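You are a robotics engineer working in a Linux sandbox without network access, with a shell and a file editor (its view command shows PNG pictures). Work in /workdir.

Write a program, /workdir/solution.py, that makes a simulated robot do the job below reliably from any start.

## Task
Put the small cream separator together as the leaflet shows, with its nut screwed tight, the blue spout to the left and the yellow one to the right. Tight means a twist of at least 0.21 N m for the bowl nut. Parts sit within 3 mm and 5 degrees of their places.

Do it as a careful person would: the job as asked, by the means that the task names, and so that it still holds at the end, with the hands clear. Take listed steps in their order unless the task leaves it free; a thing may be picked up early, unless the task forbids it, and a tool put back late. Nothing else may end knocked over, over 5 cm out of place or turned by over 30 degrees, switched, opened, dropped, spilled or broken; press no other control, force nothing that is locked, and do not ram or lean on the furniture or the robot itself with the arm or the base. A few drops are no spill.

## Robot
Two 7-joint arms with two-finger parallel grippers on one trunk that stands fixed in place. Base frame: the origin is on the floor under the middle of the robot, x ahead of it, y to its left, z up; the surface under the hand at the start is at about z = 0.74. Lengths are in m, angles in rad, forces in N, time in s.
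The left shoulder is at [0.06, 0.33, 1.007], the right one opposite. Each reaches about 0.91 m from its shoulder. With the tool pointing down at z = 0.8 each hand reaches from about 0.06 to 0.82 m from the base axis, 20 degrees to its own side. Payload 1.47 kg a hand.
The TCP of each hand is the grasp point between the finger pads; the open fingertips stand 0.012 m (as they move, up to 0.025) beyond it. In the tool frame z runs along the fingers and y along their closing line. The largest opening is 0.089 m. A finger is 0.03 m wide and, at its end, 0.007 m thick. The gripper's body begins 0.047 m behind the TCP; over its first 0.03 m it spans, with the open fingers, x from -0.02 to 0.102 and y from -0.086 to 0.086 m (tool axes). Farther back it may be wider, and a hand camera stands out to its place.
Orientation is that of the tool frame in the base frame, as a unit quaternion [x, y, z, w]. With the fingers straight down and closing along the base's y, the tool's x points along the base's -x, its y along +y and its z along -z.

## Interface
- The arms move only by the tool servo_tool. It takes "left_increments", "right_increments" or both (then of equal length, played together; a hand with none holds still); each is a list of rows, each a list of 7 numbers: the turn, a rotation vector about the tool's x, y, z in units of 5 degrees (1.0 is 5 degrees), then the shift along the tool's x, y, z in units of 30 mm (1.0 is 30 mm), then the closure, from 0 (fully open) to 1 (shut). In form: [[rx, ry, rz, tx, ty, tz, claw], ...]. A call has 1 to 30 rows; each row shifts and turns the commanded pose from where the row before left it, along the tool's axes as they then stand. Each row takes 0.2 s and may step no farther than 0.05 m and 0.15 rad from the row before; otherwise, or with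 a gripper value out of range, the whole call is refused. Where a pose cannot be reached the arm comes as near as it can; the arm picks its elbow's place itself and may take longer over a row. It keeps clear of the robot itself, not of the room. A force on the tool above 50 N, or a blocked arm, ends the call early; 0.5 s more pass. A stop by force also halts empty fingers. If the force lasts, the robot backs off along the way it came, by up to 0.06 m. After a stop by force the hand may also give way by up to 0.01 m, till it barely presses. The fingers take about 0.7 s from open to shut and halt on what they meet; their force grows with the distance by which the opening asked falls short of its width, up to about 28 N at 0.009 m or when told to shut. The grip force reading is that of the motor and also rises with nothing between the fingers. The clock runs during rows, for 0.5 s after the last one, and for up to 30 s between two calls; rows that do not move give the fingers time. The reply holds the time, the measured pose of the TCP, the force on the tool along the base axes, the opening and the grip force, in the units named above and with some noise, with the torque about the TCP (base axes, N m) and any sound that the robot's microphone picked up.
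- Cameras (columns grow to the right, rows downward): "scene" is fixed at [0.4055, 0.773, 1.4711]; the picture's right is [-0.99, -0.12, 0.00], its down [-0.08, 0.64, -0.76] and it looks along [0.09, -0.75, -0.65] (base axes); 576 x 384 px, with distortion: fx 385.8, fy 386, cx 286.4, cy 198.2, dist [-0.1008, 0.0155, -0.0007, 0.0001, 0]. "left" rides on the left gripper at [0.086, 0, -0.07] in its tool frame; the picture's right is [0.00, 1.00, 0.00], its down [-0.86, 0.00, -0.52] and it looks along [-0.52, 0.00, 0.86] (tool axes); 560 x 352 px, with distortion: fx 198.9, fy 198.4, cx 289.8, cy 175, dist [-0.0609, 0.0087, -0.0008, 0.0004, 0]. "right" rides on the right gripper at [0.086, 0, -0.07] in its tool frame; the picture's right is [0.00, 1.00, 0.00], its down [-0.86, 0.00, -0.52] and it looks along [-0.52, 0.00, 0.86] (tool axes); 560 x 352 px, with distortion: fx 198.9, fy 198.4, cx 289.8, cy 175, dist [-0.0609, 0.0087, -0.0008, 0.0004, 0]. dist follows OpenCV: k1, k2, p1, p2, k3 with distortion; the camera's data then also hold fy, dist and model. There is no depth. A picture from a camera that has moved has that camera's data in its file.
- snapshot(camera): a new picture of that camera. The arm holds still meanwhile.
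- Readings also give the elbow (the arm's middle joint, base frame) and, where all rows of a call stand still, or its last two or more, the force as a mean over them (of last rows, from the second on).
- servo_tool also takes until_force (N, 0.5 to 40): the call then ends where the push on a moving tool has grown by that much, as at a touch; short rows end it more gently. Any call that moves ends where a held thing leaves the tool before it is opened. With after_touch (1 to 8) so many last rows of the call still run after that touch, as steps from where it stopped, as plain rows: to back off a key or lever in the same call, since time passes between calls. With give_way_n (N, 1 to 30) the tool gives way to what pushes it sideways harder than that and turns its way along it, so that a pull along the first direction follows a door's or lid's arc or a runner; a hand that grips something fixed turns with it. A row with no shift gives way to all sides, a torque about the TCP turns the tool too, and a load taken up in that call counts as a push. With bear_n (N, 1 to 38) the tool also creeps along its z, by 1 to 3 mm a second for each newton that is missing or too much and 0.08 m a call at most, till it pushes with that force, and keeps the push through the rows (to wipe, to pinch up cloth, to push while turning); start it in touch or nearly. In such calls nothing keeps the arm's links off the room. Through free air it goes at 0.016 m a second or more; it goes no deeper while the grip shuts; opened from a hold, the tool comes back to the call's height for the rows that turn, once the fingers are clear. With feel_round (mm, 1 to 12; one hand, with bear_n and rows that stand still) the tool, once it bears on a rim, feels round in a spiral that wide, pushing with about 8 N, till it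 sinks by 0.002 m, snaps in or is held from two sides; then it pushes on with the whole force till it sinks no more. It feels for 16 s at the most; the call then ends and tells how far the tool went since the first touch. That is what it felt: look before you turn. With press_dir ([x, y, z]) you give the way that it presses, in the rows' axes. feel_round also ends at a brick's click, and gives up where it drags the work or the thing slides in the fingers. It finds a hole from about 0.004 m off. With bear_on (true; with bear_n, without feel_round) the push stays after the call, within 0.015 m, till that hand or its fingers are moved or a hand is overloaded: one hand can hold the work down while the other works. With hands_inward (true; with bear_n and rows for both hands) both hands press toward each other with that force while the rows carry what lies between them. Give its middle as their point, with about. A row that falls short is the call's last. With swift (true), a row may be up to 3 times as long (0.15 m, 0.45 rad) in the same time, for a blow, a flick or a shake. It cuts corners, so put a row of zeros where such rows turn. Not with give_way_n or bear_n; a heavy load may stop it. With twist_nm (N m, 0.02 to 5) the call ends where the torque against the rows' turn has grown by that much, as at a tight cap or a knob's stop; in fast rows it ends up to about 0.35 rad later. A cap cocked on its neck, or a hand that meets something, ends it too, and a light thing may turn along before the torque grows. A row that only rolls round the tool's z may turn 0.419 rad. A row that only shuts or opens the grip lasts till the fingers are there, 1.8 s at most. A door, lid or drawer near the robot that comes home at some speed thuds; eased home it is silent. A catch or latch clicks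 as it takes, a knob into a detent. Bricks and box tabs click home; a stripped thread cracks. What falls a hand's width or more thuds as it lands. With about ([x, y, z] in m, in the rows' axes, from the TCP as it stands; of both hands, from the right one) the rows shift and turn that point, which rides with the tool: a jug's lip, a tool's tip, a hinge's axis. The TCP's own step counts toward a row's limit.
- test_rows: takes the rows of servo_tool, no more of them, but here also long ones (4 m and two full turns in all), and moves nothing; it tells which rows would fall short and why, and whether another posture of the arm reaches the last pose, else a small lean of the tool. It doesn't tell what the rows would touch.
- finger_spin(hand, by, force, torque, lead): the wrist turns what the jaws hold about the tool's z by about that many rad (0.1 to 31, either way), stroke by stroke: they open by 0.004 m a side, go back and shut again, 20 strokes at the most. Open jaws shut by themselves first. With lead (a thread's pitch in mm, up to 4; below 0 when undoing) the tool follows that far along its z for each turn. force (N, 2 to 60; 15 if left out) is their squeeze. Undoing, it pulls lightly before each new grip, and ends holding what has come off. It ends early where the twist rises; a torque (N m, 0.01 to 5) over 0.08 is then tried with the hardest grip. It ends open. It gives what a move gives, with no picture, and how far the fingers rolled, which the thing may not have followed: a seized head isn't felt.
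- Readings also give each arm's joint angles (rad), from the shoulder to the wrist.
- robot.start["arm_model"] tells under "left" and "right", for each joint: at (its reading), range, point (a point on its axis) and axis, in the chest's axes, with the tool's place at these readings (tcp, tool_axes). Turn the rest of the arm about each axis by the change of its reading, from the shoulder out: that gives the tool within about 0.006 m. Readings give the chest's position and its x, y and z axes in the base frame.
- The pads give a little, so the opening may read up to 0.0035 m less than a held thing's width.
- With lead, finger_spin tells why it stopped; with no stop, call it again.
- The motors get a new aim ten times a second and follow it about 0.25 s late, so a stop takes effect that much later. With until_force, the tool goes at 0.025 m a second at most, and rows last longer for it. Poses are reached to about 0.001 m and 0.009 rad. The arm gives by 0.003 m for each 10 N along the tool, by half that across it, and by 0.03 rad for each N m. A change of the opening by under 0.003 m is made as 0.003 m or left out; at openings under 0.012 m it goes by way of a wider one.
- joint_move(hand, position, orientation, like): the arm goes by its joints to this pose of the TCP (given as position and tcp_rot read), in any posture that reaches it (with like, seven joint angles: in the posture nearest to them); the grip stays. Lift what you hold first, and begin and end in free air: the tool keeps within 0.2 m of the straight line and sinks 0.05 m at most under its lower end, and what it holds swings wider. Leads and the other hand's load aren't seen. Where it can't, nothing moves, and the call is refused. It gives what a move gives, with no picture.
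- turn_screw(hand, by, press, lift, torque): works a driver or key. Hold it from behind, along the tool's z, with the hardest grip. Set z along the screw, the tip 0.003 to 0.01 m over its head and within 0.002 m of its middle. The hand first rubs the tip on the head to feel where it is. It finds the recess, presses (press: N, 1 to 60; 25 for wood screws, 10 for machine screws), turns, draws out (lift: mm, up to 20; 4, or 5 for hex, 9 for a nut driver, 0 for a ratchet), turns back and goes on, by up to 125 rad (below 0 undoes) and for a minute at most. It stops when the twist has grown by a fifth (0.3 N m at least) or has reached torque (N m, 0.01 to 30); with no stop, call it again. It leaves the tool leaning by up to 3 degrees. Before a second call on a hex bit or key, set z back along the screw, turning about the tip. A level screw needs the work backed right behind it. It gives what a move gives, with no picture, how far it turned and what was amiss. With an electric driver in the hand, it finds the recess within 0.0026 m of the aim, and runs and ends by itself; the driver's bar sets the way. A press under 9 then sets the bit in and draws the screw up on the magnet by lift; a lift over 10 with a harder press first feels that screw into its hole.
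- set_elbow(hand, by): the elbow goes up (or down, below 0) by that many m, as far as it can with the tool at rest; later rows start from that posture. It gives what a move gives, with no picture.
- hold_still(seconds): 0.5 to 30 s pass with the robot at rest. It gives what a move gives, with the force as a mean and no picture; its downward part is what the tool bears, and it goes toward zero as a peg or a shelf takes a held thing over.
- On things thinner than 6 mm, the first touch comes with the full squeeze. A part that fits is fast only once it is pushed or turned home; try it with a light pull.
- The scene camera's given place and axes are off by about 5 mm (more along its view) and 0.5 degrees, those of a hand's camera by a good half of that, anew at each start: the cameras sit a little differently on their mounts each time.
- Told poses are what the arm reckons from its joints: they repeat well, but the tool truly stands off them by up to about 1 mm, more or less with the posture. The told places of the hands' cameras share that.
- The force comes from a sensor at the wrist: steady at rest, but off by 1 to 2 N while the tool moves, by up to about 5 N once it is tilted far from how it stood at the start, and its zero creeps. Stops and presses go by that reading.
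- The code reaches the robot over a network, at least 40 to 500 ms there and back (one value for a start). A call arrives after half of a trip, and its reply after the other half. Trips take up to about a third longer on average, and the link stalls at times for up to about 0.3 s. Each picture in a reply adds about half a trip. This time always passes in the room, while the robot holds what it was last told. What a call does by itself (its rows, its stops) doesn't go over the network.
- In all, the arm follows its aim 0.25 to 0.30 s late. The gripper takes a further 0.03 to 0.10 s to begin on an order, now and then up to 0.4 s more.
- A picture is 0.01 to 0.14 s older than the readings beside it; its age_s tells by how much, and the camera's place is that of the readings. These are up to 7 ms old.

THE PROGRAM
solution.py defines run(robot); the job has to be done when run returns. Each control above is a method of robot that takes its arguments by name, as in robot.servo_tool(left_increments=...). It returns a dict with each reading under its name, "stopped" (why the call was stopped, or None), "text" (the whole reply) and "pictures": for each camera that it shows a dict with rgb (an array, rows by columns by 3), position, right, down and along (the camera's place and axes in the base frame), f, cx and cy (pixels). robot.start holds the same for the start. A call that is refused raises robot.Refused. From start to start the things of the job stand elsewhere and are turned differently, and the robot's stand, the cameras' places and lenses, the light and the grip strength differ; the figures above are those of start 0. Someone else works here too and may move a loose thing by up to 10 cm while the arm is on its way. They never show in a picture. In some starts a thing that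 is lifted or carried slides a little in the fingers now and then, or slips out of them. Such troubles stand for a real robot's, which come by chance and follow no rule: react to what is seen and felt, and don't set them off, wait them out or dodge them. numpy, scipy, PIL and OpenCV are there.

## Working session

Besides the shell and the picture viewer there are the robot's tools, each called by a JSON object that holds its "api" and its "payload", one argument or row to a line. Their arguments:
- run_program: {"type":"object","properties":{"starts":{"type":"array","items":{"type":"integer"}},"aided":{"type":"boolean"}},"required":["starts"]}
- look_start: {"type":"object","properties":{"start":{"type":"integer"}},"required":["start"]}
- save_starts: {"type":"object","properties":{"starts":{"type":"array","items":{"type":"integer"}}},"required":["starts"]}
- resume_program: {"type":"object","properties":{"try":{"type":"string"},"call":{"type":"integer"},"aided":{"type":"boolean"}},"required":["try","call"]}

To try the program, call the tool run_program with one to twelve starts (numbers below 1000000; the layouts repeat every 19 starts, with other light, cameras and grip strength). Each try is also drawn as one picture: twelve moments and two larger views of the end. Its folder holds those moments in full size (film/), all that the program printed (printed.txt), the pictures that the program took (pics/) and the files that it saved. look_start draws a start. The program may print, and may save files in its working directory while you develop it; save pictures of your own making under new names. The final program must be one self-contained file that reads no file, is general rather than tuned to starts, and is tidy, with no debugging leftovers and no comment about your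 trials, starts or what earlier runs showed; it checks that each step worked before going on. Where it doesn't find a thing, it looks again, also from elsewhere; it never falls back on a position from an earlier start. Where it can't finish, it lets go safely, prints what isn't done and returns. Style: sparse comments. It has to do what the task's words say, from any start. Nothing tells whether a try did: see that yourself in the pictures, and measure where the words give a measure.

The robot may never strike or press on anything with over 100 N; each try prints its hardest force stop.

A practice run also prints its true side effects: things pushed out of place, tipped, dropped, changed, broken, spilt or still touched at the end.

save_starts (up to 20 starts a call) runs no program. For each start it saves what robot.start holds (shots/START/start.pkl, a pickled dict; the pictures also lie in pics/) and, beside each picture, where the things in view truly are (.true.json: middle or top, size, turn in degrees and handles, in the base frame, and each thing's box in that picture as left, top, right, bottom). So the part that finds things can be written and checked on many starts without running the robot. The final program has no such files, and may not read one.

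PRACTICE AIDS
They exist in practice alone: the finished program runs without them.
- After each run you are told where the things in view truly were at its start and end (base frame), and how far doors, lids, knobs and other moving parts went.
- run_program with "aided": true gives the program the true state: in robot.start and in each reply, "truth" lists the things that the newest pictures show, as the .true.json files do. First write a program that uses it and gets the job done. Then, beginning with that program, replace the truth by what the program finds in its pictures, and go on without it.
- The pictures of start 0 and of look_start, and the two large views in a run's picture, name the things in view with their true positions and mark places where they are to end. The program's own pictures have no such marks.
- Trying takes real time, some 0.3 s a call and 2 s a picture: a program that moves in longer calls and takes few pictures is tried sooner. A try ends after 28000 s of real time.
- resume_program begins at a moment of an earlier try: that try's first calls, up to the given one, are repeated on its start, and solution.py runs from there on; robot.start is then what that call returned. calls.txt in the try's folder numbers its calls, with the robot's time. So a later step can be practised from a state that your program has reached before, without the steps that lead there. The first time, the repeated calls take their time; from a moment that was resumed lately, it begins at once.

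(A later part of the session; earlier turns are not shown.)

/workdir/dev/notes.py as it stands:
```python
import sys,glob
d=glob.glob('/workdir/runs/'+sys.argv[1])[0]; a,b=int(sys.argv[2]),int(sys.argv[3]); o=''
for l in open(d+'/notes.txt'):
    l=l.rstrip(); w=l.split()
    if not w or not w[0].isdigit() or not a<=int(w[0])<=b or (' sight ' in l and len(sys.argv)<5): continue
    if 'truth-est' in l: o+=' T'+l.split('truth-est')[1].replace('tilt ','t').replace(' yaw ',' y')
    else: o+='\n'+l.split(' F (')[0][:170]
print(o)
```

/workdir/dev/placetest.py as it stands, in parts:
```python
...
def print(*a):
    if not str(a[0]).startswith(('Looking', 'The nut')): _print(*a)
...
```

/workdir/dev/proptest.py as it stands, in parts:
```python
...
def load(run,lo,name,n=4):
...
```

View /tmp/o.png

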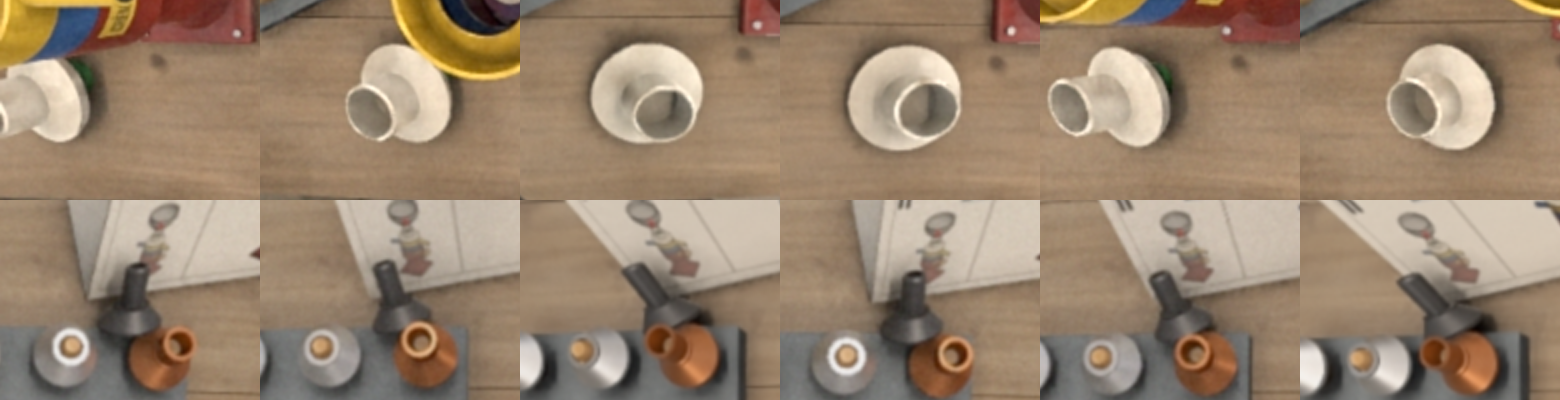

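```bash
cd /workdir; python dev/notes.py 031_start14 330 345 | cut -c1-220; python - <<'E'
import pickle,numpy as np
s,L=pickle.load(open('runs/031_start14/log.pkl','rb'))
for i in range(333,344):
    n,k,o=L[i]
    if n!='snapshot': print(i+1,n[:5],[ (kk[0],len(v)) for kk,v in k.items() if isinstance(v,list)], o.get('left_grip_width'),o.get('left_force'),o.get('left_position'), str(o.get('stopped'))[:90])
E
for s in 11 14; do grep " after hood" runs/031_start$s/notes.txt | head -4; done; grep -h " after hood" runs/031_start1[26]/notes.txt | head -4;  grep -h " after hood" runs/02[15]*/notes.txt | awk '{print $NF}' | sort | tr '\n' ' '
```

```text
333 after hood [3.6 -2.4 -0.3] lean 3.0 turn 0 0.284 T [82.8 187.4 -66.6] t26 y-156.0
333 LANDED hood from 310 ([0.565, 0.286, 0.796], 26) found [('[482.2 98.6 862.6]', 3)]
333 STOCK 7 of 7 ((necked disc (0.621 0.418 0.758) 117) (bowl hood (0.565 0.286 0.796) 26))
333 PLAN hood left cost 0.000 tilt 0.000 yaw -30.0 aside 0.000 [0.5 0.1 0.8] clock 752.7
333 TROUBLE reseat hood T [82.8 187.4 -66.6] t26 y-156.0
336 down [-0.5 0.4 -0.5]
337 closed 0.011 0.036 d [-0.8 -0.1 -0.6]
338 TROUBLE the fingers missed the hood (None None)
339 STOPPED stopped in row 2 (left hand): the force on the tool passed its limit at 50 N (the readings are from after the stop); the commanded pose is now the measured on
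339 TROUBLE the left arm did not get there: stopped in row 2 (left hand): the force on the tool passed its limit at 50 N (the readings are from after the stop); the comma
340 STOPPED stopped in row 3 (left hand): the force on the tool passed its limit at 50 N (the readings are from after the stop); the commanded pose is now the measured on
340 TROUBLE the left arm did not get there: stopped in row 3 (left hand): the force on the tool passed its limit at 50 N (the readings are from after the stop); the comma
341 STOPPED stopped in row 3 (left hand): the held thing left the tool; the commanded pose is now the measured one
341 TROUBLE the left arm did not get there: stopped in row 3 (left hand): the held thing left the tool; the commanded pose is now the measured one (stopped in row 3 (left
334 servo [('l', 4)] 0.046 [-0.3, 0.4, -0.2] [0.4789, 0.1007, 0.9515] None
335 servo [('l', 1)] 0.046 [-0.3, 0.4, -0.4] [0.4784, 0.1021, 0.951] None
336 servo [('l', 15)] 0.046 [-0.2, 0.5, -0.1] [0.48, 0.1005, 0.9056] None
337 servo [('l', 1)] 0.0115 [-2.9, -0.8, 0.5] [0.4797, 0.1, 0.9055] None
338 servo [('l', 1)] 0.0464 [-0.3, 0.4, -0.2] [0.4806, 0.1006, 0.9055] None
339 servo [('l', 3)] 0.012 [-0.2, -0.1, -0.5] [0.4805, 0.0994, 0.9217] stopped in row 2 (left hand): the force on the tool passed its limit at 50 N (the readings
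340 servo [('l', 3)] 0.0115 [3.6, -2.5, -0.3] [0.4787, 0.1005, 0.9266] stopped in row 3 (left hand): the force on the tool passed its limit at 50 N (the readings
341 servo [('l', 3)] 0.0008 [-0.6, 0.7, -0.7] [0.4781, 0.1007, 0.9944] stopped in row 3 (left hand): the held thing left the tool; the commanded pose is now the 
342 servo [('l', 1)] 0.0008 [0.0, 0.3, -0.1] [0.4785, 0.1004, 1.0064] None
343 servo [('l', 12)] 0.0008 [-0.7, 0.3, -0.5] [0.449, 0.4704, 1.0061] None
344 hold_ [] 0.0008 [-0.7, 0.4, -0.6] [0.4491, 0.4702, 1.0061] None
328 after hood [4.3 -1.5 1.3] lean 3.4 turn 0 0.270
356 after hood [4.2 -2.0 0.9] lean 3.4 turn 0 0.270
384 after hood [4.3 -1.8 1.5] lean 3.5 turn 0 0.274
412 after hood [4.3 -1.7 1.4] lean 4.2 turn 0 0.283
333 after hood [3.6 -2.4 -0.3] lean 3.0 turn 0 0.284
364 after hood [4.0 -2.2 0.3] lean 3.6 turn 0 0.292
392 after hood [4.3 -2.2 0.1] lean 4.0 turn 0 0.301
420 after hood [4.1 -2.2 0.4] lean 3.3 turn 0 0.292
304 after hood [3.7 -2.3 0.2] lean 3.0 turn 0 0.125
304 after hood [3.6 -2.3 0.1] lean 2.8 turn 0 0.119
326 after hood [4.1 -2.0 0.2] lean 3.3 turn 0 0.122
326 after hood [10.8 -5.4 2.4] lean 4.2 turn 0 0.141
0.485 0.516 0.526 0.537 0.541 0.543 0.561 0.561 0.562 0.577 0.581 0.584 0.593 
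```

```bash
cd /workdir; ls; wc -l src/*.py; diff -r src src_bak4 | head -300
```

```text
__pycache__
build.sh
dev
pics
runs
shots
solution.py
src
src_bak1
src_bak2
src_bak3
src_bak4
start0
v
  197 src/a.py
  296 src/b.py
  184 src/c.py
  180 src/d.py
  520 src/e.py
   43 src/z.py
 1420 total
diff -r src/b.py src_bak4/b.py
3,5d2
< CLEARLY, FAINTLY = 0.3, 0.12
< 
< 
244,245c241,242
< def overlaps(thing, others, share=0.8):
<     return any(norm(thing.foot[:2] - other.foot[:2]) < share * (thing.shape.radius + other.shape.radius) for other in others)
---
> def overlaps(thing, others):
>     return any(norm(thing.foot[:2] - other.foot[:2]) < 0.8 * (thing.shape.radius + other.shape.radius) for other in others)
258,279d254
< 
< 
< def propped(name, views, others):
<     """The best sighting, as (thing, rating), of a part that may have come to rest on or against something."""
<     x, y, z, roll, pitch, _ = np.eye(6)
<     wide, near, tilts = np.arange(-18, 19, 3) * MM, np.arange(-3, 4, 1.5) * MM, np.linspace(-0.8, 0.8, 9)
<     moves, middle = lattice((x, wide), (y, wide), (z, wide[2:-2])), SHAPES[name].height / 2 * UP
<     guesses = [thing for view in views for thing in view.spot(standing(name, *view.place[:2], 0.012), 0.33, 3)
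<                if not overlaps(thing, others, 0.5)]
<     tried, options = [], []
<     for guess in sorted(guesses, key=lambda thing: -rate(thing, views, others)):
<         if len(tried) < 5 and all(norm(guess.foot - other.foot) > 0.015 for other in tried):
<             tried.append(guess)
<     for guess, lean in product(tried, lattice((roll, tilts), (pitch, tilts))):
<         if norm(lean) < 0.85:
<             thing = guess.moved(np.r_[middle - turn(lean[3:]) @ middle, lean[3:]])
<             thing = thing.moved(moves[sum(view.edge_match(thing, others, moves).sum(1) for view in views).argmax()])
<             options.append((rate(thing, views, others), thing))
<     changes = lattice((x, near), (y, near), (z, near), (roll, tilts[2:-2] / 4), (pitch, tilts[2:-2] / 4))
<     found = [track(thing, changes, [*shifts(3, 3, 3), 0.05 * roll, 0.05 * pitch], views, others)
<              for _, thing in sorted(options, key=lambda pair: -pair[0])[:4]]
<     return max(found, key=lambda pair: pair[1], default=(None, 0))
diff -r src/e.py src_bak4/e.py
24a25
> CLEARLY, FAINTLY = 0.3, 0.12
163,165d163
<                 name = self.todo[0].name
<                 thing = name in self.missing() and propped(name, self.views, self.stack + self.loose)
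<                 self.loose += [thing] if thing else []
450d447
<                 print(f'The nut is tight: it held {twist:.2f} N m.')
506d502
<                 print(f'Looking again because {trouble}.')
```

```bash
cd /workdir; cat src/e.py
```

```text
# ---------------------------------------------------------------- the job

@dataclass
class Step:
    """Heights in mm: of the part's seat, of the rim it has to get past, and of its opening over its own foot."""
    name: str
    seat: float
    rim: float
    hole: float = 0
    bearing: float = 0

    def __post_init__(self):
        self.seat, self.rim, self.hole = self.seat * MM, self.rim * MM, self.hole * MM


LEAFLET = [Step('carrier', 92, 166), *(Step('disc', 96 + 4 * k, 138, 14) for k in range(5)), Step('necked disc', 116, 138, 14),
           Step('hood', 92, 166, 48), Step('nut', 163, 166), Step('blue spout', 116, 122, bearing=np.pi / 2),
           Step('yellow spout', 138, 144, bearing=-np.pi / 2), Step('chamber', 160, 166), Step('float', 178, 206),
           Step('tank', 196, 206)]
NUT_TIGHT = 0.154
NUT_TWIST = 0.21
NUT_PITCH = 1.5
LOWEST_OVER_SPINDLE = TABLE + 0.121


def raised(thing, height):
    return replace(thing, foot=np.r_[thing.foot[:2], TABLE + height])


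def sits(thing, goal):
    """Whether the part is at its place, as far as pictures can tell."""
    error = thing.foot - goal.foot
    if thing.name == 'float':
        return norm(error[:2]) < 5 * MM and error[2] < 0.012
    turned = 'spout' in thing.name and abs(wrap(thing.bearing - goal.bearing)) > np.radians(3)
    sideways, high = (4 * MM, 6 * MM) if thing.shape.radius < 0.04 else (2.6 * MM, 2.8 * MM)
    return norm(error[:2]) < sideways and error[2] < high and thing.lean < np.radians(6) and not turned


class Job:
    def __init__(self, robot):
        self.robot = robot
        self.arms = [Arm(robot, side) for side in ('left', 'right')]
        self.stack, self.loose, self.taken, self.pegs, self.views, self.failed = [], [], [], [], [], []
        self.handled = False

    @property
    def centre(self):
        return self.stack[0].foot

    @property
    def todo(self):
        return LEAFLET[max(0, len(self.stack) - 1):]

    @property
    def top(self):
        return max(thing.span[1] for thing in self.stack + self.loose)

    @property
    def level(self):
        """The height at which an empty hand clears everything."""
        return TABLE + self.top + 0.05

    @property
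    def handiest(self):
        return min(self.arms, key=lambda arm: norm(arm.shoulder - self.centre))

    def goal(self, step):
        return standing(step.name, *self.centre[:2], step.seat, step.bearing)

    def apart_from(self, thing):
        return [other for other in self.stack + self.loose if other is not thing]

    def use(self, arm):
        for other in self.arms:
            if other is not arm:
                other.park()

    # ---- finding things

    def find_separator(self):
        views = [View(self.robot.start['pictures'][arm.side], *arm.pose, arm.opening, arm.mount) for arm in self.arms]
        for arm in self.arms:
            arm.set_opening(0.002)
            arm.park()
        for arm in [*self.arms, None]:
            found = [pair for view in views for pair in candidates('separator', [view], [], np.array([0.55, 0.05]), 0.3)]
            rating, separator = max(found, key=lambda pair: pair[0], default=(0, None))
            if rating > 0.2:
                self.stack = [separator]
                return
            if arm:
                self.use(arm)
                arm.travel(np.array([0.48, arm.sign * 0.12, 1.05]), pointing(0, 0.5), 1.05)
                views = [arm.look()]
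        raise Trouble('the separator was not found')

    def overview(self, arm, shift=(0, 0)):
        """Pictures of this arm's half of the table, from high enough to clear a part lost on the stack."""
        self.use(arm)
        arm.claw, views, level = 0.98, [], self.level + 0.05
        for side in 0.37, 0.11:
            place = self.centre + [shift[0] - 0.03, arm.sign * side + shift[1], 0]
            arm.travel(np.r_[place[:2], level], pointing(0, 0.49), level)
            views.append(arm.look())
        return views

    def calibrate(self):
        found = []
        for arm in self.arms:
            views = self.overview(arm)
            self.views += views
            for offset in 0, 0.3:
                for roll in np.array([-2.0, -0.7, 0.7, 2.0]) * -arm.sign + offset:
                    yaw = arm.azimuth(self.centre) + roll
                    place = self.centre - 0.02 * heading(yaw)
                    arm.travel(np.r_[place[:2], self.level], pointing(yaw), self.level)
                    views.append(arm.look())
                separator = calibrate(self.stack[0], views, arm.mount)
                if separator:
                    break
            else:
                raise Trouble(f'the {arm.side} camera does not show the separator')
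            found.append(separator.foot)
            note('calibrated', arm.side, separator.foot, arm.mount * 1e3, [rate(separator, [v]) for v in views])  # DEV
        self.stack = [standing('separator', *np.mean(found, 0)[:2])]

    def missing(self):
        names = [step.name for step in self.todo]
        for thing in self.loose:
            names.remove(thing.name)
        return names

    def take_stock(self):
        """Find the parts that are still to go on, as far as the overview pictures show them."""
        self.loose = []
        sightings = [pair for name in set(self.missing()) for pair in candidates(name, self.views, self.stack)]
        if self.handled and SHAPES[self.todo[0].name].under:
            sightings += candidates(self.todo[0].name, self.views, self.stack, inverted=True)
        for _, thing in sorted(sightings, key=lambda pair: -pair[0]):
            others = self.stack + self.loose
            if thing.name in self.missing() and not overlaps(thing, others):
                thing = fit([thing], [shifts(4, 4, 0)], self.views, others)[0]
                if 'spout' in thing.name:
                    thing = aim_tube(thing, self.views, others)
                if thing: note('  sight', thing.name, thing.foot, np.degrees(thing.bearing), rate(thing, self.views, others))  # DEV
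                if thing and rate(thing, self.views, others) > CLEARLY:
                    self.loose.append(thing)
        self.pegs += [thing.foot[:2] for thing in self.loose
                      if thing.span[0] > 0.02 and all(norm(peg - thing.foot[:2]) > 0.02 for peg in self.pegs)]

    def survey(self, fresh=True):
        """Look over the table, from further places as long as parts are missing."""
        if fresh:
            self.views = []
        for shift in [(0, 0), (-0.08, 0.05), (0.04, -0.06)]:
            if shift != (0, 0) or fresh:
                self.views += [view for arm in sorted(self.arms, key=lambda arm: arm.parked) for view in self.overview(arm, shift)]
            self.take_stock()
            if self.handled:
                self.review_stack()
                name = self.todo[0].name
                thing = name in self.missing() and propped(name, self.views, self.stack + self.loose)
                self.loose += [thing] if thing else []
            if not self.missing():
                break

    def review_stack(self):
        """See whether the part in work lies on the separator, or else whether it has moved the one beneath."""
        arm, goal, top = self.handiest, self.goal(self.todo[0]), self.stack[-1]
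        lost, exposed = goal.name in self.missing(), 'spout' in top.name or top.name == 'chamber'
        if not lost and not exposed:
            return
        self.use(arm)
        level = self.level + 0.05
        arm.travel(np.r_[self.centre[:2], level], pointing(arm.azimuth(self.centre)), level)
        views = arm.look_twice()
        seen = lost and self.find_on_stack(goal, views, FAINTLY + 0.05)
        if seen and (goal.name != 'disc' or seen.height > goal.height - 2.7 * MM):
            self.loose.append(seen)
        elif exposed:
            self.stack.pop()
            goal = self.goal(self.todo[0])
            seen = self.find_on_stack(goal, views, 2 * FAINTLY)
            if not seen:
                self.take_stock()
            elif not sits(seen, goal):
                self.loose.append(seen)
            if goal.name in self.missing():
                self.stack.append(top)

    def find_on_stack(self, goal, views, least=FAINTLY):
        """The part as the pictures show it at or near the goal, or None."""
        offset = np.r_[self.stack_offset(views, [goal]), 0, 0, 0]
        x, y, z, roll, pitch, _ = np.eye(6)
        near, far, tilts = np.arange(-4, 5) * MM, np.arange(-12, 13, 2) * MM, np.linspace(-0.24, 0.24, 5)
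        for changes in (lattice((x, near), (y, near), (z, np.arange(-10 if goal.name == 'nut' else 0, 7, 2) * MM)),
                        lattice((x, far), (y, far), (z, np.arange(0, 31, 3) * MM), (roll, tilts), (pitch, tilts))):
            seen, rating = track(goal.moved(offset), changes, [*shifts(1.5, 1.5, 1.5), 0.01 * roll, 0.01 * pitch], views, self.stack)
            note('after', goal.name, (seen.moved(-offset).foot - goal.foot) * 1e3, 'lean', np.degrees(seen.lean), 'turn', 0, rating)  # DEV
            if rating > least:
                if 'spout' in goal.name:
                    seen = aim_tube(seen, views, self.stack) or seen
                    note('bearing', np.degrees(seen.bearing))  # DEV
                truth_note(None, seen.moved(-offset))  # DEV
                return seen.moved(-offset)
        return None

    def stack_offset(self, views, others):
        """How far off its reckoned place these pictures show the separator, if enough of that is in sight."""
        separator, others = self.stack[0], self.stack[1:] + others
        if min(len(view.contour(separator, others)[0]) for view in views) < 70:
            return np.zeros(3)
        return fit([separator], [shifts(1.5, 1.5, 0)], views, others)[0].foot - separator.foot

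    def confirm(self, thing, view):
        """The part as a picture from close above shows it, or None if it is no longer there."""
        others = self.apart_from(thing)
        x, y = np.eye(6)[:2]
        near = np.arange(-20, 21) * MM
        seen, rating = track(thing, lattice((x, near), (y, near)), shifts(3, 3, 0), [view], others)
        note('confirm', thing.name, (seen.foot, (seen.foot - thing.foot) * 1e3, np.degrees(seen.bearing), rating))  # DEV
        if rating < 0.17 or norm(seen.foot - thing.foot) > 6 * MM:
            return None
        if 'spout' in thing.name:
            seen = aim_tube(seen, [view], others) or seen
        return seen if abs(wrap(seen.bearing - thing.bearing)) < 0.12 else None

    def inspect(self, arm, view):
        """Update the held part's pose from the picture; it may have slid or swung in the fingers."""
        thing = arm.load
        x, y, z = arm.axes.T
        lever = thing.foot - arm.place - arm.axes @ arm.grasp.contact()
        slide, sink, swing, sag = np.r_[x, 0, 0, 0], np.r_[z, 0, 0, 0], np.r_[np.cross(y, lever), y], np.r_[np.cross(x, lever), x]
        loose = bool(arm.grasp.aside) or thing.name == 'disc'
        changes = lattice((slide, np.arange(-6, 7) * MM), (sink, np.arange(-6, 13) * MM), (swing, np.linspace(-0.24, 0.24, 9)),
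                          (sag, np.linspace(-0.18, 0.18, 7) if loose else [0]))
        freedom = [1.5 * MM * slide, 1.5 * MM * sink, 0.7 * MM * np.r_[y, 0, 0, 0], 0.012 * swing, (0.03 if loose else 0.003) * sag]
        thing, rating = track(thing, changes, freedom, [view])
        if 'spout' in thing.name and arm.grasp.aside:
            thing = aim_tube(thing, [view], [], span=0.5) or thing
        now = thing.seen_from(*arm.pose)  # DEV
        note('inspect', now.foot * 1e3, 'change', (now.foot - arm.held.foot) * 1e3, 'rot', np.degrees(Rotation.from_matrix(now.axes @ arm.held.axes.T).as_rotvec()), rating)  # DEV
        truth_note(arm, thing)  # DEV
        if rating < 0.08:
            raise Trouble(f'the {thing.name} does not sit right in the fingers')
        arm.held = thing.seen_from(*arm.pose)

    # ---- handling things

    def planner(self, thing, least_room=2 * MM):
        pegs = [peg for peg in self.pegs if norm(peg - thing.foot[:2]) > 0.02 or thing.span[0] < 0.02]
        return Planner(self.arms, self.apart_from(thing), pegs, self.centre[0] + 0.2, self.failed, least_room)

    def plan(self, thing, goal):
        """The planner's outlines are generous, so a tight fit is tried by touch where nothing else is left."""
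        for least_room in 2 * MM, -8 * MM:
            planner = self.planner(thing, least_room)
            plan = planner.best(thing, goal) or planner.by_way_of(thing, goal, self.free_spots(thing))
            if plan:
                return plan
        raise LookupError(f'no hand can take the {thing.name} where it stands')

    def free_spots(self, thing):
        """Places where the overview pictures show bare table or a part since taken, those between the shoulders first."""
        spots = np.mgrid[-0.16:0.11:0.03, -0.45:0.46:0.03].reshape(2, -1).T + self.centre[:2]
        patch = circles(np.outer([0.4, 0.8, 1.2], [thing.shape.radius, 0]), 12)[0]
        for spot in spots[np.argsort(norm(spots - [0.45, 0]))]:
            points = patch + [*spot, TABLE]
            bare = [view.visible(points, []) & (likeness(view.sample(view.project(points), view.tone), *COLOURS['wood']) > 0.2)
                    for view in self.views]
            bare += [norm((points - gone.foot)[:, :2]) < gone.shape.radius + 0.015 for gone in self.taken]
            if np.any(bare, 0).mean() > 0.9:
                yield spot

    def grip(self, arm, grasp, thing, place, axes):
        """Move the open fingers in round the part and shut them."""
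        before = arm.opening
        met = arm.lower(place + 0.5 * MM * axes[:, 2], axes, gently=4 * MM) and norm(arm.place - place) > 3.5 * MM
        note('down', (arm.place - place) * 1e3)  # DEV
        depth = arm.place @ axes[:, 2]
        if not met:
            arm.set_opening(0)
            note('closed', arm.opening, grasp.width, 'd', (arm.place - place) * 1e3, 'F', arm.reply[arm.side + '_force'])  # DEV
        if met or abs(arm.opening - grasp.width) > 2.5 * MM:
            arm.set_opening(before)
            self.failed.append((arm, (place, axes)))
            raise Trouble(f'the fingers {"met something over" if met else "missed"} the {thing.name}')
        arm.grasp, arm.held = grasp, thing.seen_from(arm.place + (depth - arm.place @ axes[:, 2]) * axes[:, 2], arm.axes)
        arm.held.foot[1] = thing.seen_from(place, axes).foot[1]
        keep('held', arm.held, arm)  # DEV

    def pick(self, thing, plan):
        """Take the part and lift it."""
        arm, grasp = plan.arm, plan.grasp
        self.use(arm)
        place, axes = grasp.pose(thing, plan.yaw, plan.tilt)
        tips = (place + fingertip(grasp.width) * axes[:, 2])[2] - TABLE
        hover = (self.top + 0.02 if thing.stacked else max(0.075, thing.span[1] + 0.02)) - tips
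        arm.claw = 1 - grasp.opening(thing) / FULL_OPENING
        away = thing.slant[:, 2] / thing.slant[2, 2]
        beside_stack = not thing.stacked and norm((place - self.centre)[:2]) < 0.17
        if arm.travel(place + hover * away, axes, self.level, feeling=beside_stack):
            self.failed.append((arm, (place, axes)))
            raise Trouble(f'the hand met something on its way to the {thing.name}')
        seen = thing if thing.stacked else self.confirm(thing, arm.look())
        if seen is None:
            raise Trouble(f'the {thing.name} has been moved')
        truth_note(arm, seen)  # DEV
        place, axes = grasp.pose(seen, plan.yaw + wrap(seen.bearing - thing.bearing), plan.tilt)
        arm.move((place + hover * away, axes))
        self.grip(arm, grasp, seen, place, axes)
        self.loose.remove(thing)
        self.taken += [thing] if thing.span[0] < 0.005 else []
        self.handled = True
        place, axes = arm.aim
        arm.move((place + 0.012 * UP, axes), (place + max(hover, 0.075 - thing.span[0]) * UP, axes), step=0.012)

    def put_down(self, arm, goal):
        """Stand the held part on the table."""
        place, axes = arm.holding(goal)
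        arm.travel(place + 0.07 * UP, axes, place[2] + self.top + 0.012)
        arm.lower(place - 4 * MM * UP, axes, gently=0.012)
        self.loose.append(raised(replace(arm.load, axes=goal.axes), goal.height))
        arm.let_go()
        arm.rise(0.07)

    def set_aside(self, arm):
        """Stand the held part on some free place."""
        self.use(arm)
        goal = self.planner(arm.load).resting_place(arm, self.free_spots(arm.held))
        if goal is None:
            raise LookupError(f'there is no room to put the {arm.held.name} down')
        self.put_down(arm, goal)

    def turn_over(self, thing):
        """Pass the part from hand to hand, the two facing each other, and stand it on its other end."""
        plan = self.plan(thing, thing)
        giver, taker = sorted(self.arms, key=lambda arm: arm is not plan.arm)
        model = standing(thing.name, 0, 0, inverted=not thing.inverted)
        meeting = np.array([np.clip(self.centre[0] - 0.03, 0.42, 0.56), 0, self.level + 0.11])
        self.pick(thing, plan)
        try:
            giver.face_inward(meeting)
            giver.move((giver.aim[0] + meeting - giver.load.points(thing.shape.height / 2 * UP), giver.aim[1]))
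            taker.face_inward(meeting)
            options = []
            for grasp, yaw in product(grasps(model), Planner.YAWS):
                pose = grasp.pose(model, yaw, 0)
                taker.held = model.seen_from(*pose)
                place, axes = taker.holding(giver.load)
                if not grasp.ahead and pose[0][0] < 0.02 and norm(np.cross(place - giver.place, axes[:, 2])) > 0.045:
                    options.append((axes[0, 0], grasp, taker.held))
            _, grasp, taker.held = max(options, key=lambda option: option[0])
            taker.claw = 1 - grasp.opening(model) / FULL_OPENING
            for distance in 0.08, 0.02:
                place, axes = taker.holding(giver.load)
                taker.move((place - distance * axes[:, 2], axes), step=0.015)
                self.inspect(giver, taker.look())
            place, axes = taker.holding(giver.load)
            taker.move((place - 0.015 * axes[:, 2], axes))
            self.grip(taker, grasp, giver.load, place, axes)
            giver.let_go()
        finally:
            giver.face_down(meeting)
            taker.face_down(meeting)
        self.set_aside(taker)

    def seat(self, arm, goal, step):
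        """Bring the held part over the stack, line it up by sight, lower it to its seat and let go."""
        support = next(thing for thing in self.stack[::-1] if thing.shape.radius > 0.045)
        goal = replace(goal, foot=np.r_[(goal.foot + support.foot)[:2] / 2, goal.foot[2]])
        place, axes = arm.holding(raised(goal, self.top + 0.02))
        arm.travel(place, axes, place[2])
        for attempt in range(4):
            view = arm.look()
            self.inspect(arm, view)
            offset = self.stack_offset([view], [arm.load])
            target = goal.moved(np.r_[offset, 0, 0, 0])
            place, axes = arm.holding(target)
            over = place + (self.top + 0.012 - step.seat) * UP
            entry = place + (step.rim - step.hole - step.seat + 0.006) * UP
            end, home = place[2] - 3 * MM, place[2] + min((2 + attempt) * MM, 0.7 * (step.rim - step.seat))
            if step.name == 'disc':
                # The fingertips stand out below a disc, so it is let go as soon as they would meet the one beneath.
                end = place[2] + max(0, fingertip(arm.opening) - arm.held.foot[2]) + 0.028 * abs(arm.held.axes[1, 2])
                home = max(end + 2 * MM, entry[2] - 8 * MM)
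            elif step.name == 'float':
                # There is no room to open the fingers inside the chamber's neck.
                end = TABLE + step.rim + fingertip(arm.opening) + MM
                home = end + 3 * MM
            arm.move((over, axes))
            touched = over[2] - entry[2] > 0.008 and arm.lower(entry, axes, gently=0)
            if not touched:
                arm.centre(arm.held.points(step.hole * UP), target.foot)
                touched = arm.lower(np.r_[arm.aim[0][:2], max(end, LOWEST_OVER_SPINDLE)], axes, gently=9 * MM)
            note('seat', step.name, attempt, 'offset', offset * 1e3, 'touched', touched, 'gap', (arm.place - place) * 1e3, 'F', arm.reply[arm.side + '_force'])  # DEV
            truth_note(arm, arm.load)  # DEV
            if arm.place[2] > home and attempt and step.name in ('carrier', 'hood', 'nut'):
                arm.move(arm.aim, bear_n=8, feel_round=2.5, press_dir=[*map(float, -arm.axes[2])])
                note('felt', 'gap', (arm.place - place) * 1e3, arm.reply['stopped'])  # DEV
            if arm.place[2] < home:
                arm.let_go()
                return
            arm.move((np.r_[arm.aim[0][:2], over[2]], arm.aim[1]), step=0.01)
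        raise Trouble(f'the {step.name} does not go home')

    def check_on_stack(self, arm, goal):
        """Back away from the part just let go and see where it is."""
        place, axes = arm.aim
        clear = TABLE + max(self.top, goal.span[1]) + 0.045
        arm.move((np.r_[place[:2], max(clear, place[2] + 0.03)], axes), step=0.015)
        seen = self.find_on_stack(goal, arm.look_twice())
        if seen is None:
            raise Trouble(f'the {goal.name} is not on the separator')
        self.loose.append(seen)
        return seen

    def tighten(self, nut):
        """Run the nut down its thread till the twist is reached."""
        arm, grasp = self.handiest, GRASPS['nut'][0]
        self.use(arm)
        for _ in range(3):
            self.loose.remove(nut)
            nut = standing('nut', *self.centre[:2], nut.height)
            place, axes = grasp.pose(nut, arm.azimuth(nut.foot), 0)
            arm.claw = 1 - (grasp.width + 0.012) / FULL_OPENING
            arm.travel(place + 0.03 * UP, axes, self.level)
            target = self.centre + self.stack_offset([arm.look()], [nut])
            arm.lower(np.r_[target[:2], place[2]], axes)
            arm.centre(grasp.contact(), target)
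            arm.set_opening(0)
            if nut.height > NUT_TIGHT + 0.006:
                arm.move((arm.aim[0], turn(-1.0 * UP) @ arm.aim[1]), bear_n=5)
            for _ in range(4):
                arm.read(self.robot.finger_spin(hand=arm.side, by=14, force=20, torque=NUT_TWIST + 0.04, lead=NUT_PITCH))
                arm.aim, arm.claw, stopped = arm.pose, 1 - arm.opening / FULL_OPENING, arm.reply['stopped']
                nut = raised(nut, max(NUT_TIGHT, nut.height - arm.reply['fingers rolled'] / (2 * np.pi) * NUT_PITCH * MM))
                place = np.r_[target[:2], grasp.pose(nut, 0, 0)[0][2]]
                note('spin', stopped, arm.reply.get('fingers rolled'), arm.reply.get('strokes'), nut.height * 1e3, (arm.place - place) * 1e3)  # DEV
                arm.move(*arm.route(place, axes))
                arm.centre(grasp.contact(), target)
                if stopped:
                    break
            twist = arm.wring(NUT_TWIST + 0.09)
            note('twist', twist)  # DEV
            nut = self.check_on_stack(arm, raised(nut, self.todo[0].seat))
            if twist > NUT_TWIST + 0.02 and nut.height < NUT_TIGHT + 0.004:
                print(f'The nut is tight: it held {twist:.2f} N m.')
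                return nut
        raise Trouble('the nut does not tighten')

    def fit_part(self, step):
        goal = self.goal(step)
        for _ in range(6):
            known = [thing for thing in self.loose if thing.name == step.name]
            if not known:
                raise Trouble(f'the {step.name} is nowhere to be seen')
            thing = min(known, key=lambda thing: norm(thing.foot - goal.foot))
            if thing.stacked and sits(thing, goal):
                if step.name == 'nut':
                    thing, goal = self.tighten(thing), raised(goal, NUT_TIGHT)
                self.loose.remove(thing)
                self.stack.append(replace(goal, foot=np.r_[thing.foot[:2], goal.foot[2]]))
                self.handled, self.failed = False, []
                return
            if thing.inverted:
                self.turn_over(thing)
                continue
            plan = self.plan(thing, goal)
            note('PLAN', step.name, plan.arm.side, 'cost', plan.cost, 'tilt', np.degrees(plan.tilt), 'yaw', np.degrees(plan.yaw), 'aside', plan.grasp.aside, plan.goal.foot, 'clock', plan.arm.reply['clock'])  # DEV
            if thing.stacked: note('TROUBLE reseat', step.name)  # DEV
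            self.pick(thing, plan)
            if plan.goal.stacked:
                self.seat(plan.arm, plan.goal, step)
                self.check_on_stack(plan.arm, plan.goal)
            else:
                self.put_down(plan.arm, plan.goal)
        raise Trouble(f'the {step.name} does not stay in its place')

    def empty_hands(self):
        for arm in self.arms:
            if arm.grasp:
                self.set_aside(arm)

    def run(self):
        self.find_separator()
        self.calibrate()
        self.survey(fresh=False)
        troubles, unsure = Counter(), False
        while self.todo:
            try:
                if unsure:
                    self.empty_hands()
                    self.survey()
                    note('STOCK', len(self.loose), 'of', len(self.todo), [(t['name'], t['centre'], t['tilt']) for t in TRUTH[0] if t.get('tilt')])  # DEV
                unsure = False
                self.fit_part(self.todo[0])
            except Trouble as trouble:
                note('TROUBLE', trouble, [arm.reply['stopped'] for arm in self.arms])  # DEV
                unsure = True
                troubles[str(trouble), len(self.stack)] += 1
                if max(troubles.values()) > 4 or troubles.total() > 20:
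                    raise
                print(f'Looking again because {trouble}.')


def run(robot):
    job = Job(robot)
    try:
        job.run()
    except Exception as trouble:
        if not isinstance(trouble, Trouble): note(traceback.format_exc())  # DEV
        print(f'Stopped because {trouble}. Not done: {", ".join(step.name for step in job.todo)}.')
    for finish in job.empty_hands, *(arm.park for arm in job.arms):
        try:
            finish()
        except (Trouble, LookupError, robot.Refused) as trouble:
            print(f'While clearing the hands: {trouble}.')
```

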